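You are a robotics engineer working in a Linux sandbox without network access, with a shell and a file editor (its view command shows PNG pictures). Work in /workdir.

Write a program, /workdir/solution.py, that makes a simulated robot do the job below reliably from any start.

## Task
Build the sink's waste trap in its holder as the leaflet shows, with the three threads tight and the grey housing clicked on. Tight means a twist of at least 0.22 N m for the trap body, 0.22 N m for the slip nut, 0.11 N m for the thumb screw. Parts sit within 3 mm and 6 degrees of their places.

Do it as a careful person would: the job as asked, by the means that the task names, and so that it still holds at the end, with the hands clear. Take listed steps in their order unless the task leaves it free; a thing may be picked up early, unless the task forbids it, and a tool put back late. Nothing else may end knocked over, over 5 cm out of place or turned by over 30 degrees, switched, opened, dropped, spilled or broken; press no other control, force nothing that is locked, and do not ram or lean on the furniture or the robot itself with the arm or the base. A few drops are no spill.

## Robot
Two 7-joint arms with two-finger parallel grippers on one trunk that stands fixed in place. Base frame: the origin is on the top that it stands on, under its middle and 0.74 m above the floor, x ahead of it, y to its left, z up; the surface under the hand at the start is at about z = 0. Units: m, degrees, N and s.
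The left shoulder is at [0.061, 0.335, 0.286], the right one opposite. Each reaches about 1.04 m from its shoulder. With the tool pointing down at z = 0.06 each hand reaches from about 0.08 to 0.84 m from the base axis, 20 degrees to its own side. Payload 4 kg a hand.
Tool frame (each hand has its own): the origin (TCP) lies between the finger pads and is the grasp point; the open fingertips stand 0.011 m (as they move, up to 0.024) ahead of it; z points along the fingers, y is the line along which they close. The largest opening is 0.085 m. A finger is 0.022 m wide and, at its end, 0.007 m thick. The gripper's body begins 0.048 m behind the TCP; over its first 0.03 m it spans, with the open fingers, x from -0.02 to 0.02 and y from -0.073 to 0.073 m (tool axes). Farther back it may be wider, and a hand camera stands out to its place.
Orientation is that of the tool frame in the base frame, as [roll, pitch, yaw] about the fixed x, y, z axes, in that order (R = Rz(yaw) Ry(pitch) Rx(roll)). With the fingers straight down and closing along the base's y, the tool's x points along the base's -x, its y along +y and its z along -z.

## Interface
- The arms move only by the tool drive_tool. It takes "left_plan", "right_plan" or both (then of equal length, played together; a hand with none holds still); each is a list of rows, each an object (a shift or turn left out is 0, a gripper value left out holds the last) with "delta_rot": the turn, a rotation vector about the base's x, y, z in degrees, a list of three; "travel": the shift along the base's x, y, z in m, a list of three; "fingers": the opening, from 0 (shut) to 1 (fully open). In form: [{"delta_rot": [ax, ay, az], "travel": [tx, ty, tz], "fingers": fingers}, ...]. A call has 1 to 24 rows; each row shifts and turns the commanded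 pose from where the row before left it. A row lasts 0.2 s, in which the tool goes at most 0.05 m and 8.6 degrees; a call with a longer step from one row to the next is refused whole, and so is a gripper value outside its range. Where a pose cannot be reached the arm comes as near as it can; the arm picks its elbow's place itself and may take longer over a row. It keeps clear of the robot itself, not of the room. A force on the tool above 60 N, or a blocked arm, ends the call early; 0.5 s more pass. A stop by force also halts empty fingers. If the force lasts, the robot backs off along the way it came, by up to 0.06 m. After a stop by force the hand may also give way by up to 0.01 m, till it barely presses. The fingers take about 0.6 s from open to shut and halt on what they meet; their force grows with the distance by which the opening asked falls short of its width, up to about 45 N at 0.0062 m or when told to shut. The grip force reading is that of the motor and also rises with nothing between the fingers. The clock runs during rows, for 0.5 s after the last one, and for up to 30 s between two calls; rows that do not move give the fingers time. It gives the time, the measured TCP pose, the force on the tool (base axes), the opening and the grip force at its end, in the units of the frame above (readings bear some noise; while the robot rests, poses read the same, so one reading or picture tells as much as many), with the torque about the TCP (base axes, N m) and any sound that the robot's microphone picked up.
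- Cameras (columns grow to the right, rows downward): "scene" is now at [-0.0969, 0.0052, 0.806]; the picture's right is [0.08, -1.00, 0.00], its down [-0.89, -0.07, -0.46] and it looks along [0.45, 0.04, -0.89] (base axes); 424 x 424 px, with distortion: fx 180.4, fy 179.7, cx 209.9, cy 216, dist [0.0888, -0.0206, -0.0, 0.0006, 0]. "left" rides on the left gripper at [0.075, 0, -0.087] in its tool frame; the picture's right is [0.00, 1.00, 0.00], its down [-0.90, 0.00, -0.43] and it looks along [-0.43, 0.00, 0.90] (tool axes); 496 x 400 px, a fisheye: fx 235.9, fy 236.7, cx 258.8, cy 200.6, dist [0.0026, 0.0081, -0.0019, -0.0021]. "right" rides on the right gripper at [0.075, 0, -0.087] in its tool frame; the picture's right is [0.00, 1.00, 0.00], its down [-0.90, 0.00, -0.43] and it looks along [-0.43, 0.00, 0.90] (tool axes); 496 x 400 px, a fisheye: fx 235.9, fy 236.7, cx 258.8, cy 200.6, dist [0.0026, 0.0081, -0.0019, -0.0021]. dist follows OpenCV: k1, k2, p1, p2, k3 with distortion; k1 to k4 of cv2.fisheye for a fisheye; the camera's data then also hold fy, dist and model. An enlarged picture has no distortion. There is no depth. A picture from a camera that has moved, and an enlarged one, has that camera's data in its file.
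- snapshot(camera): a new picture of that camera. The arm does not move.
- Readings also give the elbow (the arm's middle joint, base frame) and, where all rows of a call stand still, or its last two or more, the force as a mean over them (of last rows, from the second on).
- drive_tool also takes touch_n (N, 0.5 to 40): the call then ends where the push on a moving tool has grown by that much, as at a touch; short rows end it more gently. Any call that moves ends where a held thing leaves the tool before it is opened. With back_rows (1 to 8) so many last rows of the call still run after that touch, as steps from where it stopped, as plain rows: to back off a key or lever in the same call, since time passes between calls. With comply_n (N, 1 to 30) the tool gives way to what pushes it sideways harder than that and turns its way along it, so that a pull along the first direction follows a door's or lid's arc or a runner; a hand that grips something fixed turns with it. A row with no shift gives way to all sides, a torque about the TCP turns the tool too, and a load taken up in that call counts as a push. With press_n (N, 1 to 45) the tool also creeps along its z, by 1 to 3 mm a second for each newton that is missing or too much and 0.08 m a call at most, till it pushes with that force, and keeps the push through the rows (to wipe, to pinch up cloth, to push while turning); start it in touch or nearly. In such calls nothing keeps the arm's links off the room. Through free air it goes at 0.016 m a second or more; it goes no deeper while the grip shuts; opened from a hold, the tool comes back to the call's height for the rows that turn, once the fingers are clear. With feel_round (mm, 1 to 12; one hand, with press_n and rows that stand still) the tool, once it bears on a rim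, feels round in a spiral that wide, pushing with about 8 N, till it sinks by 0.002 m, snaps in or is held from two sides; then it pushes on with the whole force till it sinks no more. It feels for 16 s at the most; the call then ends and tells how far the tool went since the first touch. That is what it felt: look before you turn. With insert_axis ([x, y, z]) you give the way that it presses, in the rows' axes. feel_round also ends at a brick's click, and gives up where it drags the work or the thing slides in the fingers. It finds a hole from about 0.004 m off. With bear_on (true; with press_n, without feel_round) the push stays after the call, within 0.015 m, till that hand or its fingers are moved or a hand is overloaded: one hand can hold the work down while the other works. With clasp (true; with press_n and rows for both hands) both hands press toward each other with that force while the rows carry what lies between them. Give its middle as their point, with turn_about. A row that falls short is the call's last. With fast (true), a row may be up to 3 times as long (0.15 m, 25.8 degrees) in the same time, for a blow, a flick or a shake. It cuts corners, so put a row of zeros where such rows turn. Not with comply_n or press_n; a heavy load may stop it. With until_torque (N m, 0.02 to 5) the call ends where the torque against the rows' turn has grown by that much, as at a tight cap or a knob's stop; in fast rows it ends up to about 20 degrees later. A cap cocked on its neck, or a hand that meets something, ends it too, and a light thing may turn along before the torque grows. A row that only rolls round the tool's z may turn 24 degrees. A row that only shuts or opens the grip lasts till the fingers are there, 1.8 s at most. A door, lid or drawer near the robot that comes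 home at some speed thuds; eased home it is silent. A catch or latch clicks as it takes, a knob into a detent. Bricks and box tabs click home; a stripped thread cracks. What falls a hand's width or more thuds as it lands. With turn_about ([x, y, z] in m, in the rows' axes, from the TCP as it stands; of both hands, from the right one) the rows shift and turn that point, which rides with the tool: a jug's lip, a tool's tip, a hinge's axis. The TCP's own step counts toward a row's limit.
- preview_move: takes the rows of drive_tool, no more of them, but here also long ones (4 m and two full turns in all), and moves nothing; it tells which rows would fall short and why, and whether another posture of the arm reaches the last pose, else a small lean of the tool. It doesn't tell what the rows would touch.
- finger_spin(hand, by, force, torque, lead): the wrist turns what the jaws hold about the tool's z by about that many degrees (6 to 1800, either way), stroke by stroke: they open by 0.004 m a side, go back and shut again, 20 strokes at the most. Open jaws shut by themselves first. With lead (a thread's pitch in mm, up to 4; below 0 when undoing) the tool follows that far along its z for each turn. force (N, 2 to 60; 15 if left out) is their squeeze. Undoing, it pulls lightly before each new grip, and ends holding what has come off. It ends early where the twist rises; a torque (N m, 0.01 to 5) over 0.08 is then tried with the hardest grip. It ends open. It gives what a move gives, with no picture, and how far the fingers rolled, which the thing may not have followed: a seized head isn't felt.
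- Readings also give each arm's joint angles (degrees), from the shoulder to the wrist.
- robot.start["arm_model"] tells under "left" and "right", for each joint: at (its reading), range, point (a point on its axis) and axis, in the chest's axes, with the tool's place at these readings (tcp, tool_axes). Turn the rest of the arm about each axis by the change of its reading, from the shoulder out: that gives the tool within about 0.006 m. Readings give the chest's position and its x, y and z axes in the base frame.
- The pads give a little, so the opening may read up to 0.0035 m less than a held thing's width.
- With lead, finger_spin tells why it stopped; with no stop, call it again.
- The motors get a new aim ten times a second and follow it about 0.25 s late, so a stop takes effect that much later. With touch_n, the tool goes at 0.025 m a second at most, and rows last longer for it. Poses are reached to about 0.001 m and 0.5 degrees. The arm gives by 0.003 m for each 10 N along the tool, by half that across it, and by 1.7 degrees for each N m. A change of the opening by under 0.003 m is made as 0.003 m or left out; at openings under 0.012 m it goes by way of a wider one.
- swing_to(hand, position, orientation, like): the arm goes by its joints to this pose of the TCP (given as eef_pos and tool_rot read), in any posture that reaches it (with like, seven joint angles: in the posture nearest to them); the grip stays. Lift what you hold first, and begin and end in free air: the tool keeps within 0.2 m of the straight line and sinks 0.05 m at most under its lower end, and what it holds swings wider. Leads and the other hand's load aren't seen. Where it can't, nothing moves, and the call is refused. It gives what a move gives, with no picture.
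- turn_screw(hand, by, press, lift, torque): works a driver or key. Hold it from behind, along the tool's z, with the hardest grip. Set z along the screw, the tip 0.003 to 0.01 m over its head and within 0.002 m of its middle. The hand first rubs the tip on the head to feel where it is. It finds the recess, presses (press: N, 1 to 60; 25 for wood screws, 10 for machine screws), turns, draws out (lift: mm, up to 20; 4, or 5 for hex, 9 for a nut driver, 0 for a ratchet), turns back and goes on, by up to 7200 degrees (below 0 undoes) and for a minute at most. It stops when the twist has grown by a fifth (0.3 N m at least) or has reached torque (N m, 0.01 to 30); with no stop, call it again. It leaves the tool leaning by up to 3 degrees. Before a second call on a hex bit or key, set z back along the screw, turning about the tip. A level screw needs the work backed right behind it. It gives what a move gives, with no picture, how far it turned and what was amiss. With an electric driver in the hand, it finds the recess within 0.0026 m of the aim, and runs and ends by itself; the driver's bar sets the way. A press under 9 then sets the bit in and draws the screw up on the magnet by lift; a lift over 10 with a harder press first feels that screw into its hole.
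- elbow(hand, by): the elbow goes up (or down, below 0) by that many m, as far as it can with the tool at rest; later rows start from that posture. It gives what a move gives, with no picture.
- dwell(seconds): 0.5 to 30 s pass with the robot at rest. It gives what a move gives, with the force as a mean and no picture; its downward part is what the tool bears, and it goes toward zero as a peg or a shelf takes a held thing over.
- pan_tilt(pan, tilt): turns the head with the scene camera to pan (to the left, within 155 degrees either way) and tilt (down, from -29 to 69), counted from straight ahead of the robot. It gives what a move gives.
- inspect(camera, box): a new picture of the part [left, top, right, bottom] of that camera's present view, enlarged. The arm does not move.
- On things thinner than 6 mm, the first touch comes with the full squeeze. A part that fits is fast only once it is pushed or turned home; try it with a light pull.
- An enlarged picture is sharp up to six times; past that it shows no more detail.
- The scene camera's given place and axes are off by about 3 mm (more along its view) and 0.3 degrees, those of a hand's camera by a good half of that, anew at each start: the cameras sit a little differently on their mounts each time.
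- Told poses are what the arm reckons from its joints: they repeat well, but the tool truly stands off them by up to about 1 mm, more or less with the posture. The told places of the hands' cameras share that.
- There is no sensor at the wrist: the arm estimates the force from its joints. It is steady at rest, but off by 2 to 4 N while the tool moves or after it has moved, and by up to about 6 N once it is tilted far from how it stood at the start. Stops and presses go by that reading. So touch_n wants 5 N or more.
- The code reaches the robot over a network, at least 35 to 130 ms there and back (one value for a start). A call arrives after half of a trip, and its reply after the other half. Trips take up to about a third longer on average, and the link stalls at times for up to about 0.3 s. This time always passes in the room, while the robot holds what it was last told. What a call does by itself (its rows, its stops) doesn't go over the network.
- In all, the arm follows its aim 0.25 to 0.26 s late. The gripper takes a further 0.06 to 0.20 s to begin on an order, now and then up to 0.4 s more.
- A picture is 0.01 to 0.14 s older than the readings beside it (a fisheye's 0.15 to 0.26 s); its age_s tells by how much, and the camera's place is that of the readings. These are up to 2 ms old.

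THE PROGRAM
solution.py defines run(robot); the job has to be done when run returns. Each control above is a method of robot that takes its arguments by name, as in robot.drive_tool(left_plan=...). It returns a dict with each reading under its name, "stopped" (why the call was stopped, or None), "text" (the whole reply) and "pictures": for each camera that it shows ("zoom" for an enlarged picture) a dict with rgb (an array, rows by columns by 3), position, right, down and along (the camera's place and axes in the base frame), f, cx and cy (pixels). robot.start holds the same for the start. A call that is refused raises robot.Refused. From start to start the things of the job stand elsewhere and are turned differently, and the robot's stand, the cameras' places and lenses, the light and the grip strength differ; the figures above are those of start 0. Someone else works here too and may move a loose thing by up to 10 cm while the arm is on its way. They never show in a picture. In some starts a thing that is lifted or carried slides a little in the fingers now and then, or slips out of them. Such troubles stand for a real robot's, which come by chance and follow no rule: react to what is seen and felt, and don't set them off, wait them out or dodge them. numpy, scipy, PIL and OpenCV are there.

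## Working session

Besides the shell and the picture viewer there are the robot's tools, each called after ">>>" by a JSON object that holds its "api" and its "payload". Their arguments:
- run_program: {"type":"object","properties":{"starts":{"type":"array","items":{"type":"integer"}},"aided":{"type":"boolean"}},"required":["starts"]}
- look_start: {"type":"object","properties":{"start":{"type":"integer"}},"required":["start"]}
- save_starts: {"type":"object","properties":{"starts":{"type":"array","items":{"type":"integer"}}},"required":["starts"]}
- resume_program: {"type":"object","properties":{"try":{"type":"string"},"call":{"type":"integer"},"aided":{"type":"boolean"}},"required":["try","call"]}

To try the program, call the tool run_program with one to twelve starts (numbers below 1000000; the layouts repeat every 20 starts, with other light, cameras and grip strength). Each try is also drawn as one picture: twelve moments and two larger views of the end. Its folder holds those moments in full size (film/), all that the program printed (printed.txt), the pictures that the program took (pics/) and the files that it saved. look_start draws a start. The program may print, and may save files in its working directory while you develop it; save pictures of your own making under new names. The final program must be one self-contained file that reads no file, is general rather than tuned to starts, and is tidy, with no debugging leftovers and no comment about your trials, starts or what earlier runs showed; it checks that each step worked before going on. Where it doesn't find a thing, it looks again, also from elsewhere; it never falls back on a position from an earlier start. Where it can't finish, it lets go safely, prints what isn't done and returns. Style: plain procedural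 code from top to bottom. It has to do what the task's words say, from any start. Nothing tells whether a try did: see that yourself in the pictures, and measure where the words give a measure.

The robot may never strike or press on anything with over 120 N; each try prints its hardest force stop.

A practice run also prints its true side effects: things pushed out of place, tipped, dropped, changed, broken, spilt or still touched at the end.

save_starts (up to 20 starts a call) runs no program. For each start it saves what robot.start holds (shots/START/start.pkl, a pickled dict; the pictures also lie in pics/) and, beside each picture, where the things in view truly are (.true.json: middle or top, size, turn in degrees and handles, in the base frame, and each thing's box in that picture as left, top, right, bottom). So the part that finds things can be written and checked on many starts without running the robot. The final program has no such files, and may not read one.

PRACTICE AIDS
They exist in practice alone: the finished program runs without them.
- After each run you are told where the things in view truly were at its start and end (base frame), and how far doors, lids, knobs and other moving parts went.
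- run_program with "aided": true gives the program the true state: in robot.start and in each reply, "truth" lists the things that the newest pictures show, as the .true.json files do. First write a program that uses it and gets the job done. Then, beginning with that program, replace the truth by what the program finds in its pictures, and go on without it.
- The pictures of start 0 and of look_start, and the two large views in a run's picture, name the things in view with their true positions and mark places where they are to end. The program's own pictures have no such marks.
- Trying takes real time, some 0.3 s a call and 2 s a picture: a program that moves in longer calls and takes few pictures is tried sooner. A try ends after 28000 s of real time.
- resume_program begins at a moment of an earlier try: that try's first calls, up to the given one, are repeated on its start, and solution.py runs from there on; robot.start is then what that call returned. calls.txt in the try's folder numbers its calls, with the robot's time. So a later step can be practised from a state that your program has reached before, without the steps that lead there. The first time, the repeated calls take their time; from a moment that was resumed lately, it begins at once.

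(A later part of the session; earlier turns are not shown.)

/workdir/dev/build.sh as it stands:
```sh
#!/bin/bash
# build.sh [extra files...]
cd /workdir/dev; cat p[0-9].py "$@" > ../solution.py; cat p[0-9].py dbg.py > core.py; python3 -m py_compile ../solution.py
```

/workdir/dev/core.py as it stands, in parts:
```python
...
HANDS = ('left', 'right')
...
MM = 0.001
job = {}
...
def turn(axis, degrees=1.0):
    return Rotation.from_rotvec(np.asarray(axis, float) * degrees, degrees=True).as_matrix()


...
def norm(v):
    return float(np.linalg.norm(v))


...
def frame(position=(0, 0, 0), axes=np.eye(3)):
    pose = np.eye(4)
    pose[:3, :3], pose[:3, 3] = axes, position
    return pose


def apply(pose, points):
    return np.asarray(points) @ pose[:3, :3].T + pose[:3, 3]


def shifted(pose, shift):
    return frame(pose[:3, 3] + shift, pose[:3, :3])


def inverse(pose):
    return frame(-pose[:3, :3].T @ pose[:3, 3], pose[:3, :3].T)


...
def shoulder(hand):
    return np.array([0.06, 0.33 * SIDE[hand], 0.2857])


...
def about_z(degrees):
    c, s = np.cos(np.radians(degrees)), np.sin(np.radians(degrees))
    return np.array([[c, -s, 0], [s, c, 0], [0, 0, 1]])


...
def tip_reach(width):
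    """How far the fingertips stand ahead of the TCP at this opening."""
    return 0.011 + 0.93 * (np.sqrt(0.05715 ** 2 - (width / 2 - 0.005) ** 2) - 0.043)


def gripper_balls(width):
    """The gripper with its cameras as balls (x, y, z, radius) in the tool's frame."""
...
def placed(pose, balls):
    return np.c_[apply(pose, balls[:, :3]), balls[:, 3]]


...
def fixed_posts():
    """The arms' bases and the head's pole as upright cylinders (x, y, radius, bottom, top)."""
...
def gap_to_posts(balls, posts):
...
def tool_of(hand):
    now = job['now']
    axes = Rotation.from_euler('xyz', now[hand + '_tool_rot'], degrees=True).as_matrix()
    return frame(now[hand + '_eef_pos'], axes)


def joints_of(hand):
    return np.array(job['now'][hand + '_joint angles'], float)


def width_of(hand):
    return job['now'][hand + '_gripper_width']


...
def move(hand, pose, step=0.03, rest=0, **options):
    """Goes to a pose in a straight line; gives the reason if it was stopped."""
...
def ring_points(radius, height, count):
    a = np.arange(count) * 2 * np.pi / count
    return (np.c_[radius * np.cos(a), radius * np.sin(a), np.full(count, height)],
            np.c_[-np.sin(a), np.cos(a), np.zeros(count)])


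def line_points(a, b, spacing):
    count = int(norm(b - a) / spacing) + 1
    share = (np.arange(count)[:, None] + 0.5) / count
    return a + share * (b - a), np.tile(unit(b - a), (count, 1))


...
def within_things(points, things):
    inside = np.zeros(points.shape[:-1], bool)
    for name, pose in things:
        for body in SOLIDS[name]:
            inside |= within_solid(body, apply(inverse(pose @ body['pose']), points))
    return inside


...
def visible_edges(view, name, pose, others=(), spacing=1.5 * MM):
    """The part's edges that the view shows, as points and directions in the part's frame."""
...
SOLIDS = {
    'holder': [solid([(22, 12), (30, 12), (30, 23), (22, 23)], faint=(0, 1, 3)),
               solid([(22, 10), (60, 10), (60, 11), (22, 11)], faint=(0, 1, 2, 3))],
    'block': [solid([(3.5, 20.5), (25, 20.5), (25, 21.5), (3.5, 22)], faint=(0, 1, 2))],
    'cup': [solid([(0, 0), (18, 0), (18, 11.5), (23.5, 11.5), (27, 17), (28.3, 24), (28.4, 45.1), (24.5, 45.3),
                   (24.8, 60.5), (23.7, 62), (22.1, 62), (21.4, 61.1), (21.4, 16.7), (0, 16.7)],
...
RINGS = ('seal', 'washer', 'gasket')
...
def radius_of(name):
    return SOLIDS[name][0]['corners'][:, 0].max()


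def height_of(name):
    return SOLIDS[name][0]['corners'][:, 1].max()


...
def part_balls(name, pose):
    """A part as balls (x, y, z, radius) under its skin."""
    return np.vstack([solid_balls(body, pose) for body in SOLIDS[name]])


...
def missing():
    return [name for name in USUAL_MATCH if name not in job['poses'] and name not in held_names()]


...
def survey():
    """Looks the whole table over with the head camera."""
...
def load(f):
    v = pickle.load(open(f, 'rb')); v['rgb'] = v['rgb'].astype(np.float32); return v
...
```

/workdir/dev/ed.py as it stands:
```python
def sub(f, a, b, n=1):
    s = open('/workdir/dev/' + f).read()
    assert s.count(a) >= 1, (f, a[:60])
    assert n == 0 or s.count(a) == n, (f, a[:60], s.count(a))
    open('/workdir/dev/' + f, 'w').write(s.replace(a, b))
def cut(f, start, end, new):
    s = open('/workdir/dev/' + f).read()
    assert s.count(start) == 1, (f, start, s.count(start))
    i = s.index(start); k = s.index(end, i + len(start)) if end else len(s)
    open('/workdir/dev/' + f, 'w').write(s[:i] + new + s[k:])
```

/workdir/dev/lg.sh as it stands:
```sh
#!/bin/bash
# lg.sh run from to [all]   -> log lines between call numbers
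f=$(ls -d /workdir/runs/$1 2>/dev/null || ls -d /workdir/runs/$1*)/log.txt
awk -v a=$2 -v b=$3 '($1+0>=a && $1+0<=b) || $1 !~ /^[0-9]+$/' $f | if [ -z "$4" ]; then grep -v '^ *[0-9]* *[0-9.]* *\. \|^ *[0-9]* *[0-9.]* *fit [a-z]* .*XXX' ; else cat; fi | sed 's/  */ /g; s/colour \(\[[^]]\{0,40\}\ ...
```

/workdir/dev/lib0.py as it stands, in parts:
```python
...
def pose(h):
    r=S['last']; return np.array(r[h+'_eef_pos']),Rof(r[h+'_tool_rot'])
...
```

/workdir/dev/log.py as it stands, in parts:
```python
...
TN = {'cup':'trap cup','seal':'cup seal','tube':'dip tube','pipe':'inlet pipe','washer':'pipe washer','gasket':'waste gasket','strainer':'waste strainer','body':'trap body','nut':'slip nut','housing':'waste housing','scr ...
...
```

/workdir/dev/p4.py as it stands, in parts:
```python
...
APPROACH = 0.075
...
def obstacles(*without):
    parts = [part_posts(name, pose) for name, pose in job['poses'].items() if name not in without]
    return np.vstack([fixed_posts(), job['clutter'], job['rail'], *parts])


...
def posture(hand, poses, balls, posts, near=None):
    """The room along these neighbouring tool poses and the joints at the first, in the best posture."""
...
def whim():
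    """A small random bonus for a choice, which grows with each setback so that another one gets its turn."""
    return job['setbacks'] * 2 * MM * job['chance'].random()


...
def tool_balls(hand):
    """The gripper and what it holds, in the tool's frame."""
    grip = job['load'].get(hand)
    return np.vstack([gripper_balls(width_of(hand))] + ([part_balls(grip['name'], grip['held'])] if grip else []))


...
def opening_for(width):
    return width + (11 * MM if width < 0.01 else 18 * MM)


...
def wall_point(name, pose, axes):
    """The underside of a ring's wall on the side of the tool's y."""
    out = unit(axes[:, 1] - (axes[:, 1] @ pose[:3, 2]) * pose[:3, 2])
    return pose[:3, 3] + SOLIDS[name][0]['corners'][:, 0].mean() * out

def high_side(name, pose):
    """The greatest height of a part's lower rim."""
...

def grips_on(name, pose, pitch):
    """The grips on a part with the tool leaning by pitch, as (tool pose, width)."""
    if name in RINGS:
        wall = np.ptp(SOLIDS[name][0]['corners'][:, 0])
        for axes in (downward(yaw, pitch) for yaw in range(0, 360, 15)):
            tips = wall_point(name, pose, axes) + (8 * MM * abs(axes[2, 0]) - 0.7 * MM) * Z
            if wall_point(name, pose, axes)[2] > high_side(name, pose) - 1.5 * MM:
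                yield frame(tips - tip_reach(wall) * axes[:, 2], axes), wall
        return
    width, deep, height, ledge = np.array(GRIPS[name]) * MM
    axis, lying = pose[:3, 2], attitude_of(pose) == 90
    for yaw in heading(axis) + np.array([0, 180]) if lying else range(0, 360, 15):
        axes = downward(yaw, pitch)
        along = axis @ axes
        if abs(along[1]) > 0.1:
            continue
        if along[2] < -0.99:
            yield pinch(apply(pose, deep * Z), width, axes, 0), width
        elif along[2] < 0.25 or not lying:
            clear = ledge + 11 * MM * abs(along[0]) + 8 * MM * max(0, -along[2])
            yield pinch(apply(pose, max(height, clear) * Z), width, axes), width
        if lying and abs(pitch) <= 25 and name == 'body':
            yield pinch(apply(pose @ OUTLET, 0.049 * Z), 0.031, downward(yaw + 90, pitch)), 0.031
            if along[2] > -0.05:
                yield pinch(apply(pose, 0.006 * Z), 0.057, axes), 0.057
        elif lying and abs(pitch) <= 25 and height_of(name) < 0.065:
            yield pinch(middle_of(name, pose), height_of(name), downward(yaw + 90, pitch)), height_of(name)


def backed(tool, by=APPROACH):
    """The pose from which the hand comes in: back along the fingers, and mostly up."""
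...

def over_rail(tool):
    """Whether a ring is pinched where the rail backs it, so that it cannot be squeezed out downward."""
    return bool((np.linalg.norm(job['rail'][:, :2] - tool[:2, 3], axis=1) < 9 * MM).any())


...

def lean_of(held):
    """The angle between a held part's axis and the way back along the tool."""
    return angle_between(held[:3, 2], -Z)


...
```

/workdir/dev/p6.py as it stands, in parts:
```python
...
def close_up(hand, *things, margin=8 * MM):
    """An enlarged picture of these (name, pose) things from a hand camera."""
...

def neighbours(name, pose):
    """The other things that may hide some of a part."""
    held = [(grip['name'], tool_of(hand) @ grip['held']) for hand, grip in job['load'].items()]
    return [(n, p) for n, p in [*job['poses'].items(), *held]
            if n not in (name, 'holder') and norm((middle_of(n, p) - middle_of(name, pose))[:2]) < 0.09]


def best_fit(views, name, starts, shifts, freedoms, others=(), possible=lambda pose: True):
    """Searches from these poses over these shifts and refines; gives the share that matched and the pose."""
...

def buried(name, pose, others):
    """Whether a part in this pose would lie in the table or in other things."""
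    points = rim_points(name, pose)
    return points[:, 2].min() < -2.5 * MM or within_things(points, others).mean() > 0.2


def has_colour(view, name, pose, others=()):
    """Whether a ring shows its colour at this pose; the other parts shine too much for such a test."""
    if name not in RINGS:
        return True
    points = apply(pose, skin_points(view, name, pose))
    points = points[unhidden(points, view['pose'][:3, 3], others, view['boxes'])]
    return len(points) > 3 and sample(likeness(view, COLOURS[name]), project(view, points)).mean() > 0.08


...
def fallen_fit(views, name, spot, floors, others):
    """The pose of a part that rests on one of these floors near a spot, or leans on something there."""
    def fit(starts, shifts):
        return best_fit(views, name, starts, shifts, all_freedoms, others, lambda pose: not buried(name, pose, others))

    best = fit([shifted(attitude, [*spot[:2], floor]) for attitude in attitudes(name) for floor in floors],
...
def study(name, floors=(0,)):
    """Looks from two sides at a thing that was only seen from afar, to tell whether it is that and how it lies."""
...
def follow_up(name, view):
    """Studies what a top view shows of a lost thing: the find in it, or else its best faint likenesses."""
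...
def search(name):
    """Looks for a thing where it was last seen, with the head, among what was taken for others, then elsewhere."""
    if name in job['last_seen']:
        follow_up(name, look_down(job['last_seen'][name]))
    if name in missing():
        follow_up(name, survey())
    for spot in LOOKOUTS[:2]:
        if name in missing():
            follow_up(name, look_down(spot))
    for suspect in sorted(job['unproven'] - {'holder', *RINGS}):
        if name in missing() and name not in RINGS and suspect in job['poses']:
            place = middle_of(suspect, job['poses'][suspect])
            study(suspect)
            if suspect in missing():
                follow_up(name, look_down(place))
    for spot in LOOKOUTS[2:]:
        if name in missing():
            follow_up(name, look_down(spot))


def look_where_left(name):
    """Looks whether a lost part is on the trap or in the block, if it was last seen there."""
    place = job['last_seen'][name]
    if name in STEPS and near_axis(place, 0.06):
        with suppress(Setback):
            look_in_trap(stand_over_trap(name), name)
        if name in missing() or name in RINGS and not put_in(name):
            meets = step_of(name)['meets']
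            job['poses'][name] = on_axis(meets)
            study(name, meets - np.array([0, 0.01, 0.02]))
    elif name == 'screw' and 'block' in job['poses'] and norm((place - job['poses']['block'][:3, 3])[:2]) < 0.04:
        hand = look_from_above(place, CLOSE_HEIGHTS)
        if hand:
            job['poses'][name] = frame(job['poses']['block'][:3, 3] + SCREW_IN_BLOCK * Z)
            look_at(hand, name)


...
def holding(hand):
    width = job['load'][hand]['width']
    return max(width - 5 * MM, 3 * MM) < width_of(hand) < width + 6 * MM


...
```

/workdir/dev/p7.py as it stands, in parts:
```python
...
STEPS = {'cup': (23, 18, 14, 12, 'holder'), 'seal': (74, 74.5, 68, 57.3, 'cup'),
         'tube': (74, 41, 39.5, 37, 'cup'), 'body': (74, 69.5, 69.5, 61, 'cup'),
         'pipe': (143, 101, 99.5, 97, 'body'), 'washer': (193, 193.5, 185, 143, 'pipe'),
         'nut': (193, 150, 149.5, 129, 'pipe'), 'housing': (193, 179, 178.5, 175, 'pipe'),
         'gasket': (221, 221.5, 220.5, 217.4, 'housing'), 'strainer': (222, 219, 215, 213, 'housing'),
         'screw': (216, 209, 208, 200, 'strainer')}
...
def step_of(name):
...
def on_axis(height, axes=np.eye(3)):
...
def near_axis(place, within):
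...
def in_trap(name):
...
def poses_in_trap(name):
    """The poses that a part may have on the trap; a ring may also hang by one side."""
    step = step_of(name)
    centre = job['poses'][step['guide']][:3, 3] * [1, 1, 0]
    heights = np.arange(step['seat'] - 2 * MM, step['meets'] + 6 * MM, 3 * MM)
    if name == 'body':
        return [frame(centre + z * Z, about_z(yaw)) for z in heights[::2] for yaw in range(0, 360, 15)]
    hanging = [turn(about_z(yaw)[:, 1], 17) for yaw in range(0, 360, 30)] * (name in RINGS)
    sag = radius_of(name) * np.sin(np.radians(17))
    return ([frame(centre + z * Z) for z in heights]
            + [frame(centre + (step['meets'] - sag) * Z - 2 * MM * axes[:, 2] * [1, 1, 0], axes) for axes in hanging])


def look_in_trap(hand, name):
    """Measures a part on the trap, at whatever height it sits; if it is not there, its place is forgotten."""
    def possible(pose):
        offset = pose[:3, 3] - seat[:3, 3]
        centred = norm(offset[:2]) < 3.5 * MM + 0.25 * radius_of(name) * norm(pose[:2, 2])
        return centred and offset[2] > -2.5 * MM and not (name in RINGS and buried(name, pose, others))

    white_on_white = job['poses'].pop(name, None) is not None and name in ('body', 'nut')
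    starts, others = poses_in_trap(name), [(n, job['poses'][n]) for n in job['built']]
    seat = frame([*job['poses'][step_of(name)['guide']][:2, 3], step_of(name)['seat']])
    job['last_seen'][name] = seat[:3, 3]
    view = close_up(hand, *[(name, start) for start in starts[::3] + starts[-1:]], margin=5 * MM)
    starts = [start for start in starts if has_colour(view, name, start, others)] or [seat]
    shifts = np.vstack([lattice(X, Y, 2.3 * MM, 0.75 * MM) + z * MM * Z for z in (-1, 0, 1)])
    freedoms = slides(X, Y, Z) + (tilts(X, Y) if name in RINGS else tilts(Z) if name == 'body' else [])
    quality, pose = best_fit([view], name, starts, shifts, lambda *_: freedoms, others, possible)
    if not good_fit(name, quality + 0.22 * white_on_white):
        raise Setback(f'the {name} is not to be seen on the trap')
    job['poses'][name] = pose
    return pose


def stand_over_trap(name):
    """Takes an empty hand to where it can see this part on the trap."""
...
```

```bash
cd /workdir/dev; cp p[0-9].py bak/ 2>/dev/null; cat > /tmp/e.py <<'EOF'
import sys; sys.path.insert(0, '/workdir/dev')
from ed import *
# ring pinches
cut('p4.py', 'def grips_on(name, pose, pitch):', '    width, deep, height, ledge', '''def ring_grips(name, pose, pitch):
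    """The pinches on a ring's wall, each as deep as what lies under it allows; on the trap, only at its high side."""
    wall, posts = np.ptp(SOLIDS[name][0]['corners'][:, 0]), obstacles(name)
    for axes in (downward(yaw, pitch) for yaw in range(0, 360, 15)):
        point = wall_point(name, pose, axes)
        under = (np.hypot(*(posts[:, :2] - point[:2]).T) < posts[:, 2] + 8 * MM) & (posts[:, 4] < point[2] + 3 * MM)
        depth = np.clip(point[2] - posts[under, 4].max(initial=0), 0, 3.5 * MM) + 0.7 * MM
        tips = point + (8 * MM * abs(axes[2, 0]) - depth) * Z
        if not in_trap(name) or point[2] > high_side(name, pose) - 1.5 * MM:
            yield frame(tips - tip_reach(wall) * axes[:, 2], axes), wall


def grips_on(name, pose, pitch):
    """The grips on a part with the tool leaning by pitch, as (tool pose, width)."""
    if name in RINGS:
        yield from ring_grips(name, pose, pitch)
        return
''')
cut('p4.py', 'def over_rail(tool):', 'def lean_of(held):', '''def well_backed(name, pose, tool):
    """Whether a ring is pinched where the rail or the table backs it, so that it cannot be squeezed out downward."""
    point = wall_point(name, pose, tool[:3, :3])
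    return point[2] < 2 * MM or bool((np.linalg.norm(job['rail'][:, :2] - point[:2], axis=1) < 9 * MM).any())


def grip_options(name, pose, pitches, around_it, hands=HANDS, wanted=lambda held: True):
    """The grips that can be reached, the best first; pitches are listed from the most welcome on."""
    options = []
    for rank, pitch in enumerate(pitches):
        for tool, width in [*grips_on(name, pose, pitch), *(grips_on(name, pose, -pitch) if pitch else ())]:
            posts, bonus = around_it, -0.005 * rank
            if name in RINGS:
                posts = posts[posts[:, 4] > wall_point(name, pose, tool[:3, :3])[2] + 3 * MM]
                bonus += 0.008 * well_backed(name, pose, tool)
            balls, held = gripper_balls(opening_for(width)), inverse(tool) @ pose
            way_in = [backed(tool), backed(tool, APPROACH / 2), tool]
            lifted = np.vstack([part_balls(name, way @ held) for way in way_in[:2]])
            gap = min(gap_to_posts(placed(tool, balls), posts), gap_to_posts(lifted, fixed_posts()))
            for hand in hands if wanted(held) and gap >= 0 else ():
                room, joints = posture(hand, way_in, balls, posts, joints_of(hand))
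                stretch = norm((pose[:3, 3] - shoulder(hand))[:2])
                if room > 1.5 * MM:
                    merit = min(room, 0.018) + 0.1 * room + bonus + whim()
                    merit -= 0.01 * abs(stretch - 0.35) + 1e-5 * abs(joints[6] - 90)
                    options.append({'name': name, 'hand': hand, 'held': held, 'width': width, 'joints': joints,
                                    'room': room, 'merit': merit})
        if any(option['room'] > 0.015 for option in options):
            break
    return sorted(options, key=lambda option: -option['merit'])


''')
sub('p6.py', "return max(width - 5 * MM, 3 * MM) < width_of(hand)", "return max(width - 5 * MM, 1.5 * MM) < width_of(hand)")
# plausibility of fallen parts
cut('p6.py', 'def buried(name, pose, others):', 'def has_colour(', '''def buried(name, pose, others):
    """Whether a part in this pose would lie in the table or in other things."""
    corners = SOLIDS[name][0]['corners']
    profile = np.vstack([line_points(a, b, 3 * MM)[0] for a, b in zip(corners, np.roll(corners, -1, 0))])
    points = apply(pose, np.vstack([ring_points(radius, height, 16)[0] for radius, height in profile]))
    inside = within_things(points, [*others, ('holder', job['poses']['holder'])]).mean()
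    return points[:, 2].min() < -2.5 * MM or inside > (0.2 if name in RINGS else 0.07)


def in_plain_sight(view, name, pose, others):
    return len(visible_edges(view, name, pose, others)[0]) > 0.5 * len(visible_edges(view, name, pose)[0])


''')
sub('p6.py', '''    def fit(starts, shifts):
        return best_fit(views, name, starts, shifts, all_freedoms, others, lambda pose: not buried(name, pose, others))
''', '''    def possible(pose):
        return not buried(name, pose, others) and any(in_plain_sight(view, name, pose, others) for view in views)

    def fit(starts, shifts):
        return best_fit(views, name, starts, shifts, all_freedoms, others, possible)
''')
sub('p6.py', '''        follow_up(name, survey())
    for spot''', '''        follow_up(name, survey())
    if name not in RINGS:
        study_trap(name)
    for spot''')
cut('p6.py', 'def look_where_left(name):', "    elif name == 'screw' and 'block'", '''def left_at_trap(name):
    return name in STEPS and name in job['last_seen'] and near_axis(job['last_seen'][name], 0.06)


def study_trap(name):
    """Looks whether a part that was lost at the trap lies on it askew."""
    if name in missing() and left_at_trap(name):
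        meets = step_of(name)['meets']
        job['poses'][name] = on_axis(meets)
        study(name, meets - np.array([0, 0.01, 0.02]))


def look_where_left(name):
    """Looks whether a lost part is on the trap or in the block, if it was last seen there."""
    place = job['last_seen'][name]
    if left_at_trap(name):
        with suppress(Setback):
            look_in_trap(stand_over_trap(name), name)
        if name in RINGS:
            study_trap(name)
''')
sub('p6.py', 'def neighbours(name, pose):', '''def close_up_from_aside(hand, *things, margin):
    """The same picture from a hand's width to one side, if there is room; the hand then comes back."""
    here = tool_of(hand)
    for side in (0.06, -0.06):
        aside = shifted(here, side * here[:3, 1] + 0.01 * Z)
        room, _ = posture(hand, [here, aside], tool_balls(hand), obstacles(), joints_of(hand))
        if room > 8 * MM and not move(hand, aside, 0.015, rest=3):
            view = close_up(hand, *things, margin=margin)
            move(hand, here, 0.015, rest=3)
            return [view]
    return []


def neighbours(name, pose):''')
cut('p7.py', '''    hanging = [turn(about_z(yaw)[:, 1], 17)''', 'def look_in_trap', '''    poses = [frame(centre + z * Z) for z in heights]
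    for tilt in (15, 28) if name in RINGS else ():
        sag = 0.7 * radius_of(name) * np.sin(np.radians(tilt))
        for axes in (turn(about_z(yaw)[:, 1], tilt) for yaw in range(0, 360, 30)):
            poses.append(frame(centre + (step['meets'] - sag) * Z + 0.4 * radius_of(name) * axes[:, 2] * [1, 1, 0], axes))
    return poses


''')
sub('p7.py', "centred = norm(offset[:2]) < 3.5 * MM + 0.25 * radius_of(name) * norm(pose[:2, 2])", "centred = norm(offset[:2]) < 3.5 * MM + 0.5 * radius_of(name) * norm(pose[:2, 2])")
sub('p7.py', '''    view = close_up(hand, *[(name, start) for start in starts[::3] + starts[-1:]], margin=5 * MM)
    starts = [start for start in starts if has_colour(view, name, start, others)] or [seat]
''', '''    shown = [(name, start) for start in starts[::3] + starts[-1:]]
    views = [close_up(hand, *shown, margin=5 * MM)]
    if name in RINGS:
        # From one side alone, a ring that hangs aslant looks much like one that lies deeper.
        views += close_up_from_aside(hand, *shown, margin=5 * MM)
    starts = [start for start in starts if has_colour(views[0], name, start, others)] or [seat]
''')
sub('p7.py', "quality, pose = best_fit([view], name, starts, shifts, lambda *_: freedoms, others, possible)", "quality, pose = best_fit(views, name, starts, shifts, lambda *_: freedoms, others, possible)")
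EOF
python3 /tmp/e.py; cd /workdir/runs; grep -h "fit. \(seal\|washer\|gasket\)" 0[34]*/log.txt | awk '$11>12 && $17+0>40 {print}' | sed 's/  */ /g' | cut -c1-150 | awk '{print $4,$5,$6,$7,$8,$10,"true",$15,$16,$17,$19}' | sort | uniq | head -0; grep -H "fit. \(seal\|washer\)" 0[34]*/log.txt | grep "TRUE" | awk '{t=0; for(i=1;i<=NF;i++) if($i=="TRUE") t=i; if ($(t+5)>8 && $(t+3)+0>40) print $1,$2,$5,$6,$7,$8,$9,$11,"true",$(t+1),$(t+2),$(t+3),$(t+5)}' | sed 's#/log.txt:##' | awk '!s[$1 $10 $11 $12]++' | head -30
```

```text
049_start4 194 seal q=0.58 [294.9 -98.7 70.4] 18.9 true [291.0 -97.0 70.0] 32
049_start4 216 seal q=0.69 [298.0 -100.0 58.9] 8.2 true [293.0 -98.0 72.0] 19
```

```bash
cd /workdir/dev; cat > /tmp/h.py <<'EOF'
exec(open('/workdir/dev/lib.py').read())
seen=set()
for f in sorted(glob.glob('/workdir/runs/0[34]*/v*_[sw][ea][as][lh]*.pkl')):
    if 'held' in f: continue
    v = pickle.load(open(f,'rb'))
    name = v['items'][0][0]; t = v['truth'].get(TN[name])
    if not t or t['tilt']<8 or t['centre'][2]<0.04: continue
    off = np.array(t['centre'][:2])-v['poses']['holder'][:2,3]
    key=(f.split('/')[3],name,t['tilt'])
    if key in seen: continue
    seen.add(key)
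    print(key, 'off %.1f'%(norm(off)*1000), 'ratio %.2f'%(norm(off)/radius_of(name)/np.sin(np.radians(t['tilt']))), 'sag %.1f'%((step_of(name)['meets']-t['centre'][2]+height_of(name)/2)*1000))
EOF
OMP_NUM_THREADS=1 python3 /tmp/h.py
```

```text
('039_start1', 'washer', 18) off 1.0 ratio 0.17 sag 7.1
('039_start2', 'seal', 17) off 1.1 ratio 0.13 sag 8.9
('039_start2', 'washer', 13) off 0.9 ratio 0.19 sag 7.1
('039_start3', 'washer', 18) off 0.6 ratio 0.10 sag 6.1
('040_start1', 'washer', 18) off 1.0 ratio 0.17 sag 7.1
('041_start3', 'seal', 17) off 0.6 ratio 0.07 sag 7.9
('041_start3', 'washer', 24) off 1.4 ratio 0.17 sag 7.1
('041_start4', 'washer', 15) off 0.7 ratio 0.13 sag 29.0
('041_start7', 'washer', 28) off 1.7 ratio 0.18 sag 6.1
('041_start8', 'seal', 17) off 1.1 ratio 0.13 sag 8.9
('043_start3', 'washer', 14) off 0.8 ratio 0.17 sag 7.1
('046_start13', 'washer', 17) off 1.2 ratio 0.20 sag 6.1
('046_start16', 'washer', 23) off 0.9 ratio 0.12 sag 6.1
('047_start2', 'seal', 180) off 0.8 ratio 242433692145955.00 sag 16.9
('047_start2', 'washer', 10) off 1.5 ratio 0.45 sag 19.1
('047_start4', 'seal', 32) off 7.4 ratio 0.49 sag 5.9
('049_start4', 'seal', 32) off 7.4 ratio 0.49 sag 5.9
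('049_start4', 'seal', 19) off 5.2 ratio 0.55 sag 4.0
```

```bash
cd /workdir/dev; cat > /tmp/e.py <<'EOF'
import sys; sys.path.insert(0, '/workdir/dev')
from ed import *
cut('p7.py', '''    for tilt in (15, 28) if name in RINGS''', 'def look_in_trap', '''    for tilt, sag, drift in ((16, 7.5, 0.05), (26, 6.5, 0.08), (19, 4.5, 0.16), (30, 6, 0.24)) if name in RINGS else ():
        for out, along, _ in (about_z(yaw).T for yaw in range(0, 360, 30)):
            poses.append(frame(centre + (step['meets'] - sag * MM) * Z + drift * radius_of(name) * out, turn(along, tilt)))
    return poses


''')
EOF
python3 /tmp/e.py; ./build.sh log.py; grep -n "job_" /dev/null; ls ../runs/047_start*/job_* | sed 's#.*/runs/##' | tr '\n' ' '
```

```text
047_start18/job_0054_cup.pkl 047_start18/job_0095_cup.pkl 047_start18/job_0148_cup.pkl 047_start18/job_0173_seal.pkl 047_start18/job_0193_seal.pkl 047_start18/job_0246_seal.pkl 047_start18/job_0292_seal.pkl 047_start18/job_0340_seal.pkl 047_start18/job_0387_seal.pkl 047_start18/job_0433_seal.pkl 047_start18/job_0479_seal.pkl 047_start19/job_0059_cup.pkl 047_start19/job_0079_cup.pkl 047_start19/job_0179_seal.pkl 047_start19/job_0195_seal.pkl 047_start19/job_0277_seal.pkl 047_start19/job_0359_seal.pkl 047_start19/job_0441_seal.pkl 047_start19/job_0523_seal.pkl 047_start19/job_0605_seal.pkl 047_start19/job_0687_seal.pkl 047_start2/job_0057_cup.pkl 047_start2/job_0076_cup.pkl 047_start2/job_0124_seal.pkl 047_start2/job_0143_seal.pkl 047_start2/job_0180_tube.pkl 047_start2/job_0199_tube.pkl 047_start2/job_0252_tube.pkl 047_start2/job_0294_tube.pkl 047_start2/job_0351_body.pkl 047_start2/job_0371_body.pkl 047_start2/job_0395_body.pkl 047_start2/job_0430_body.pkl 047_start2/job_0518_pipe.pkl 047_start2/job_0551_washer.pkl 047_start2/job_0568_washer.pkl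 047_start2/job_0593_washer.pkl 047_start2/job_0631_nut.pkl 047_start2/job_0653_nut.pkl 047_start2/job_0711_housing.pkl 047_start2/job_0728_housing.pkl 047_start2/job_0740_housing.pkl 047_start2/job_0823_housing.pkl 047_start2/job_0832_housing.pkl 047_start2/job_0969_housing.pkl 047_start2/job_0978_housing.pkl 047_start2/job_1051_housing.pkl 047_start4/job_0055_cup.pkl 047_start4/job_0072_cup.pkl 047_start4/job_0168_seal.pkl 047_start4/job_0191_seal.pkl 047_start4/job_0204_seal.pkl 047_start4/job_0204_tube.pkl 047_start4/job_0225_tube.pkl 047_start4/job_0308_tube.pkl 047_start4/job_0320_body.pkl 047_start4/job_0368_body.pkl 047_start4/job_0452_pipe.pkl 047_start4/job_0473_pipe.pkl 047_start4/job_0533_washer.pkl 047_start4/job_0549_washer.pkl 047_start4/job_0622_washer.pkl 047_start4/job_0698_washer.pkl 047_start4/job_0774_washer.pkl 047_start4/job_0850_washer.pkl 047_start4/job_0926_washer.pkl 047_start4/job_1002_washer.pkl 
```

>>> {"api": "resume_program", "payload": {"try": "047_start18", "call": 193, "aided": true}}

```text
start 18: the program ran to its end; ended at 467 s after 32 calls; force stops 0; side effects: trap seal is still touched; picture: runs/050_start18/film.png
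truly, at the start (base frame, m): trap cup middle [0.181, -0.114, 0.031], turned 37.0 degrees; cup seal middle [0.18, 0.264, 0.011], turned -94.0 degrees; dip tube middle [0.269, -0.122, 0.03], turned -92.0 degrees; inlet pipe middle [0.213, 0.36, 0.048], turned -105.0 degrees; pipe washer middle [0.265, 0.258, 0.012], turned -94.0 degrees; waste gasket middle [0.35, 0.253, 0.011], turned -94.0 degrees; waste strainer middle [0.272, 0.429, 0.006], turned -166.0 degrees; trap body middle [0.147, 0.02, 0.025], turned -24.0 degrees; slip nut middle [0.019, 0.106, 0.012], turned 170.0 degrees; waste housing middle [0.027, 0.465, 0.023], turned 170.0 degrees; thumb screw middle [0.24, 0.188, 0.01], turned -97.0 degrees; trap leaflet middle [0.514, 0.082, 0.133], turned -90.0 degrees; soap grate middle [0.278, -0.205, 0.007], turned -86.0 degrees; seal rest middle [0.265, 0.258, 0.005], turned -94.0 degrees; short flask middle [0.338, -0.285, 0.04], turned -90.0 degrees; black pump head middle [0.164, -0.21, 0.009], turned -90.0 degrees
truly, at the end (base frame, m): trap cup middle [0.248, 0.101, 0.043], turned 150.0 degrees; cup seal middle [0.185, 0.21, 0.121], turned -63.0 degrees; dip tube middle [0.269, -0.122, 0.03], turned -92.0 degrees; inlet pipe middle [0.213, 0.36, 0.048], turned -105.0 degrees; pipe washer middle [0.266, 0.258, 0.012], turned -94.0 degrees; waste gasket middle [0.351, 0.253, 0.011], turned -94.0 degrees; waste strainer middle [0.272, 0.429, 0.006], turned -166.0 degrees; trap body middle [0.342, -0.046, 0.025], turned -50.0 degrees; slip nut middle [0.019, 0.106, 0.012], turned 170.0 degrees; waste housing middle [0.027, 0.465, 0.023], turned 170.0 degrees; thumb screw middle [0.234, 0.188, 0.01], turned -123.0 degrees; seal rest middle [0.267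, 0.258, 0.005], turned -94.0 degrees; screw block middle [0.188, 0.415, 0.011], turned -90.0 degrees; trap leaflet middle [0.514, 0.082, 0.133], turned -90.0 degrees; bamboo tray middle [0.208, 0.9, 0.018], turned -90.0 degrees; black pump head middle [0.164, -0.21, 0.009], turned -90.0 degrees
Setback: there is no clear way for the arm.
Setback: there is no clear way for the arm.
Setback: there is no clear way for the arm.
Setback: there is no clear way for the arm.
Setback: there is no clear way for the arm.
Setback: there is no clear way for the arm.
Setback: there is no clear way for the arm.
Setback: there is no clear way for the arm.
Setback: there is no clear way for the arm.
Setback: there is no clear way for the arm.
Setback: there is no clear way for the arm.
Setback: there is no clear way for the arm.
Setback: there is no clear way for the arm.
Setback: there is no clear way for the arm.
Setback: there is no clear way for the arm.
Setback: there is no clear way for the arm.
built ['cup']
```

>>> {"api": "resume_program", "payload": {"try": "047_start4", "call": 191, "aided": true}}

```text
start 4: the program ran to its end; ended at 2456 s after 771 calls; force stops 0; side effects: none; picture: runs/051_start4/film.png
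truly, at the start (base frame, m): trap cup middle [0.075, -0.167, 0.031], turned 141.0 degrees; cup seal middle [0.24, 0.031, 0.011], turned -89.0 degrees; dip tube middle [0.22, -0.198, 0.03], turned 54.0 degrees; inlet pipe middle [0.254, 0.102, 0.048], turned 1.0 degrees; pipe washer middle [0.325, 0.033, 0.012], turned -89.0 degrees; waste gasket middle [0.41, 0.034, 0.011], turned -89.0 degrees; waste strainer middle [0.007, 0.117, 0.006], turned -80.0 degrees; trap body middle [0.39, -0.095, 0.026], turned 158.0 degrees; slip nut middle [0.156, -0.035, 0.012], turned -4.0 degrees; waste housing middle [0.398, 0.258, 0.023], turned -28.0 degrees; thumb screw middle [0.37, 0.156, 0.01], turned 129.0 degrees; trap leaflet middle [0.573, -0.015, 0.133], turned -89.0 degrees; seal rest middle [0.325, 0.033, 0.005], turned -89.0 degrees; soap grate middle [0.328, -0.405, 0.007], turned -86.0 degrees; short flask middle [0.388, -0.485, 0.04], turned -90.0 degrees; screw block middle [0.238, 0.215, 0.011], turned -90.0 degrees
truly, at the end (base frame, m): trap cup middle [0.338, -0.017, 0.028], turned 147.0 degrees; cup seal middle [0.309, -0.101, 0.024], turned -92.0 degrees; dip tube middle [0.22, -0.198, 0.03], turned 54.0 degrees; inlet pipe middle [0.254, 0.102, 0.048], turned 1.0 degrees; pipe washer middle [0.323, 0.034, 0.012], turned -89.0 degrees; waste gasket middle [0.408, 0.034, 0.011], turned -89.0 degrees; waste strainer middle [0.007, 0.117, 0.006], turned -80.0 degrees; trap body middle [0.39, -0.095, 0.026], turned 158.0 degrees; slip nut middle [0.154, -0.02, 0.012], turned -5.0 degrees; waste housing middle [0.398, 0.258, 0.023], turned -28.0 degrees; thumb screw middle [0.37, 0.156, 0.01], turned 129.0 degrees; bamboo tray middle [0.258, 0.7,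 0.018], turned -90.0 degrees; stone stand middle [0.273, -0.682, 0.011], turned -90.0 degrees; black collar middle [0.208, -0.485, 0.013], turned -90.0 degrees; bristle head middle [0.393, -0.785, 0.023], turned -90.0 degrees; neck seal middle [0.293, -0.495, 0.005], turned -90.0 degrees
Setback: the seal sits too high.
Setback: the seal cannot be made out in the fingers.
Setback: the seal is not to be seen on the trap.
Setback: the seal is nowhere to be seen.
Setback: the seal is nowhere to be seen.
Setback: the seal is nowhere to be seen.
Setback: the seal is nowhere to be seen.
Setback: the seal is nowhere to be seen.
built ['cup']
```

>>> {"api": "resume_program", "payload": {"try": "047_start19", "call": 195, "aided": true}}

```text
start 19: the program ran to its end; ended at 2582 s after 841 calls; force stops 0; side effects: none; picture: runs/052_start19/film.png
truly, at the start (base frame, m): trap cup middle [0.26, -0.251, 0.031], turned 107.0 degrees; cup seal middle [0.214, 0.002, 0.011], turned -94.0 degrees; dip tube middle [0.251, -0.12, 0.03], turned -18.0 degrees; inlet pipe middle [0.434, -0.128, 0.048], turned 99.0 degrees; pipe washer middle [0.299, -0.004, 0.012], turned -94.0 degrees; waste gasket middle [0.384, -0.01, 0.011], turned -94.0 degrees; waste strainer middle [0.484, 0.219, 0.006], turned -21.0 degrees; trap body middle [0.34, -0.369, 0.025], turned -170.0 degrees; slip nut middle [0.158, 0.098, 0.012], turned -170.0 degrees; waste housing middle [0.305, 0.094, 0.023], turned 167.0 degrees; thumb screw middle [0.453, 0.086, 0.01], turned -7.0 degrees; screw block middle [0.288, 0.165, 0.011], turned -90.0 degrees; seal rest middle [0.299, -0.004, 0.005], turned -94.0 degrees; trap leaflet middle [0.622, -0.09, 0.133], turned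 -90.0 degrees; soap grate middle [0.378, -0.455, 0.007], turned -86.0 degrees
truly, at the end (base frame, m): trap cup middle [0.348, -0.15, 0.043], turned 31.0 degrees; cup seal middle [0.321, -0.078, 0.029], turned 47.0 degrees; dip tube middle [0.251, -0.12, 0.03], turned -18.0 degrees; inlet pipe middle [0.434, -0.128, 0.048], turned 99.0 degrees; pipe washer middle [0.299, -0.004, 0.012], turned -94.0 degrees; waste gasket middle [0.384, -0.01, 0.011], turned -94.0 degrees; waste strainer middle [0.484, 0.219, 0.006], turned -21.0 degrees; trap body middle [0.34, -0.369, 0.025], turned -170.0 degrees; slip nut middle [0.158, 0.098, 0.012], turned -170.0 degrees; waste housing middle [0.305, 0.094, 0.023], turned 167.0 degrees; thumb screw middle [0.453, 0.086, 0.01], turned -7.0 degrees; bamboo tray middle [0.308, 0.65, 0.018], turned -90.0 degrees; stone stand middle [0.323, -0.732, 0.011], turned -90.0 degrees; black collar middle [0.258, -0.535, 0.013], turned -90.0 degrees; neck seal middle [0.343, -0.545, 0.005], turned -90.0 degrees; black pump head middle [0.265, -0.46, 0.009], turned -90.0 degrees
Setback: the seal is nowhere to be seen.
Setback: the seal is nowhere to be seen.
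Setback: the seal is nowhere to be seen.
Setback: the seal is nowhere to be seen.
Setback: the seal is nowhere to be seen.
Setback: the seal is nowhere to be seen.
Setback: the seal is nowhere to be seen.
Setback: the seal is nowhere to be seen.
built ['cup']
```

>>> {"api": "resume_program", "payload": {"try": "047_start2", "call": 728, "aided": true}}

```text
start 2: the program ran to its end; ended at 3718 s after 813 calls; force stops 0; side effects: none; picture: runs/053_start2/film.png
truly, at the start (base frame, m): trap cup middle [0.188, -0.227, 0.031], turned -132.0 degrees; cup seal middle [0.19, 0.081, 0.011], turned -87.0 degrees; dip tube middle [0.232, -0.087, 0.03], turned 144.0 degrees; inlet pipe middle [0.294, 0.009, 0.048], turned 30.0 degrees; pipe washer middle [0.275, 0.085, 0.012], turned -87.0 degrees; waste gasket middle [0.36, 0.089, 0.011], turned -87.0 degrees; waste strainer middle [0.447, 0.244, 0.006], turned 4.0 degrees; trap body middle [0.34, -0.188, 0.025], turned 154.0 degrees; slip nut middle [0.454, -0.047, 0.012], turned 138.0 degrees; waste housing middle [0.106, 0.205, 0.023], turned -27.0 degrees; thumb screw middle [0.348, 0.325, 0.01], turned 74.0 degrees; trap leaflet middle [0.622, 0.01, 0.133], turned -90.0 degrees; screw block middle [0.288, 0.265, 0.011], turned -90.0 degrees; soap grate middle [0.378, -0.355, 0.007], turned -86.0 degrees; black pump head middle [0.265, -0.36, 0.009], turned -90.0 degrees; short flask middle [0.438, -0.435, 0.04], turned -90.0 degrees
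truly, at the end (base frame, m): trap cup middle [0.349, -0.05, 0.043], turned -90.0 degrees; cup seal middle [0.349, -0.05, 0.059], turned 52.0 degrees; inlet pipe middle [0.349, -0.051, 0.145], turned 48.0 degrees; pipe washer middle [0.217, 0.082, 0.012], turned -111.0 degrees; waste gasket middle [0.349, -0.051, 0.219], turned -86.0 degrees; waste strainer middle [0.348, -0.051, 0.218], turned 12.0 degrees; trap body middle [0.348, -0.067, 0.102], turned -94.0 degrees; slip nut middle [0.454, -0.05, 0.012], turned 129.0 degrees; waste housing middle [0.349, -0.051, 0.198], turned -176.0 degrees; thumb screw middle [0.349, -0.051, 0.22], turned 87.0 degrees; bamboo tray middle [0.308, 0.75, 0.018], turned -90.0 degrees; stone stand middle [0.323, -0.632, 0.011], turned -90.0 degrees; black collar middle [0.258, -0.435, 0.013], turned -90.0 degrees; tall flask middle [0.438, -0.835, 0.055], turned -90.0 degrees; bristle head middle [0.443, -0.735, 0.023], turned -90.0 degrees; long pump tube middle [0.408, -0.964, 0.07], turned -90.0 degrees
Setback: the housing is not where it was seen.
Setback: the housing is nowhere to be seen.
Setback: the housing is not where it was seen.
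Setback: the arm was stopped: stopped (right hand): the held thing left the tool; the commanded pose is now the measured one.
Setback: the housing is not where it was seen.
Setback: injected drop.
Setback: injected drop.
Setback: injected drop.
Setback: injected drop.
built ['cup', 'seal', 'tube', 'body', 'pipe', 'washer', 'nut', 'housing', 'gasket', 'strainer', 'screw']
```

```bash
cd /workdir/dev; W=200 ./lg.sh 051_start4 191 290 | head -70
```

```text
 191 400.1 resumed /workdir/runs/047_start4/job_0191_seal.pkl
 191 400.1 > install seal
 191 400.1 > look_where_left seal
 191 400.1 > stand_over_trap seal
 193 407.0 > look_in_trap left seal
 197 411.5 fit2 seal q=0.83 [293.0 -96.5 68.4] tilt 31.0 yaw 7 | TRUE [291.0 -97.0 70.0] tilt 32 yaw -94.0 z [49.0 92.0] err [1.1 1.0 0.0]
 197 411.5 < look_in_trap [293.0 -96.5 68.4] tilt 31.0 yaw 7
 197 411.5 > pick_up seal right lean 31 w 3.7 room 25.0
 203 430.9 > look_at right seal
 204 430.9 fit1 seal q=0.77 [290.6 -96.9 68.4] tilt 31.0 yaw 7 | TRUE [291.0 -97.0 70.0] tilt 32 yaw -94.0 z [49.0 92.0] err [-1.3 0.5 0.0]
 204 430.9 < look_at [290.6 -96.9 68.4] tilt 31.0 yaw 7
 214 446.3 > set_in seal right lean 0 w 3.7 room 25.0
 214 446.3 > line_up seal right lean 0 w 3.7 room 25.0
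 217 448.6 held seal q=0.81 [301.1 -101.2 87.5] tilt 27.9 yaw 6 moved [3.3 -2.1 -12.1] | TRUE [302.0 -101.0 89.0] tilt 28 yaw -92.0 z [70.0 108.0] err [-1.7 0.1 0.2]
 221 453.6 held seal q=0.83 [297.0 -99.7 85.9] tilt 0.2 yaw 3 moved [-0.0 -0.0 -0.1] | TRUE [298.0 -100.0 87.0] tilt 0 yaw -89.0 z [85.0 89.0] err [-1.0 0.3 0.8]
 223 457.5 > let_go right 
 225 460.6 > look_in_trap right seal
 229 464.6 fit2 seal q=0.67 [296.3 -99.9 67.4] tilt 13.6 yaw -1 | TRUE [298.0 -101.0 69.0] tilt 15 yaw -85.0 z [59.0 79.0] err [-2.2 1.0 0.3]
 229 464.6 < look_in_trap [296.3 -99.9 67.4] tilt 13.6 yaw -1
 229 464.6 !! install: the seal sits too high
 229 464.6 > withdraw 
 231 470.4 > install seal
 231 470.4 > look_where_left seal
 231 470.4 > stand_over_trap seal
 233 476.1 > look_in_trap right seal
 237 480.5 fit2 seal q=0.84 [296.9 -100.2 67.6] tilt 14.4 yaw -3 | TRUE [298.0 -101.0 69.0] tilt 15 yaw -85.0 z [59.0 79.0] err [-1.5 0.7 0.5]
 237 480.5 < look_in_trap [296.9 -100.2 67.6] tilt 14.4 yaw -3
 237 480.5 > pick_up seal right lean 14 w 3.7 room 25.0
 240 491.0 > look_at right seal
 241 491.0 fit1 seal q=0.77 [297.0 -100.3 67.6] tilt 14.4 yaw -3 | TRUE [298.0 -101.0 69.0] tilt 15 yaw -85.0 z [59.0 79.0] err [-1.5 0.6 0.5]
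 241 491.0 < look_at [297.0 -100.3 67.6] tilt 14.4 yaw -3
 249 503.9 > set_in seal right lean 0 w 3.7 room 25.0
 249 503.9 > line_up seal right lean 0 w 3.7 room 25.0
 252 506.2 !! line_up: the seal cannot be made out in the fingers
 252 506.2 !! set_in: the seal cannot be made out in the fingers
 252 506.2 !! install: the seal cannot be made out in the fingers
 252 506.2 > withdraw 
 252 506.2 > install seal
 252 506.2 > set_in seal right lean 0 w 3.7 room 25.0
 252 506.2 > line_up seal right lean 0 w 3.7 room 25.0
 255 509.2 held seal q=0.67 [301.2 -90.4 92.9] tilt 21.7 yaw -4 moved [3.3 8.6 -6.7] | TRUE [302.0 -91.0 95.0] tilt 22 yaw -99.0 z [78.0 111.0] err [-1.4 0.2 -0.3]
 259 513.9 held seal q=0.75 [297.6 -100.2 85.9] tilt 0.1 yaw -2 moved [0.4 0.3 0.4] | TRUE [298.0 -101.0 87.0] tilt 0 yaw -101.0 z [85.0 90.0] err [-0.4 0.8 0.8]
 265 522.9 > let_go right 
 267 526.0 > look_in_trap right seal
 271 530.0 fit2 seal q=0.00 [298.1 -100.6 56.2] tilt 11.9 yaw -1 | TRUE [309.0 -101.0 24.0] tilt 21 yaw -92.0 z [11.0 36.0] err [-10.6 0.7 34.1]
 271 530.0 !! look_in_trap: the seal is not to be seen on the trap
 271 530.0 !! set_in: the seal is not to be seen on the trap
 271 530.0 !! install: the seal is not to be seen on the trap
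 271 530.0 > withdraw 
 273 534.8 > install seal
 273 534.8 > look_where_left seal
 273 534.8 > stand_over_trap seal
 275 541.5 > look_in_trap right seal
 279 545.9 fit2 seal q=0.08 [304.0 -98.3 57.1] tilt 24.1 yaw 2 | TRUE [309.0 -101.0 24.0] tilt 21 yaw -92.0 z [11.0 36.0] err [-5.7 3.1 34.9]
 279 545.9 !! look_in_trap: the seal is not to be seen on the trap
 279 545.9 > study seal 
 285 553.3 fit2 seal q=0.29 [297.2 -100.6 90.1] tilt 31.6 yaw 3 | TRUE [309.0 -101.0 24.0] tilt 21 yaw -92.0 z [11.0 36.0] err [-12.1 1.4 67.8]
 285 553.3 fit2 seal q=0.29 [297.2 -100.5 90.3] tilt 32.0 yaw 2 | TRUE [309.0 -101.0 24.0] tilt 21 yaw -92.0 z [11.0 36.0] err [-12.0 1.5 68.0]
 285 553.3 fit2 seal q=0.31 [297.2 -98.9 72.7] tilt 9.4 yaw -12 | TRUE [309.0 -101.0 24.0] tilt 21 yaw -92.0 z [11.0 36.0] err [-11.5 2.2 50.6]
 285 553.3 fit2 seal q=0.31 [298.2 -99.0 80.6] tilt 11.9 yaw -16 | TRUE [309.0 -101.0 24.0] tilt 21 yaw -92.0 z [11.0 36.0] err [-10.8 1.6 58.5]
 285 553.3 > search seal
 285 553.3 > look_down 
 289 566.6 missing ['seal']
 289 566.6 > study seal
```

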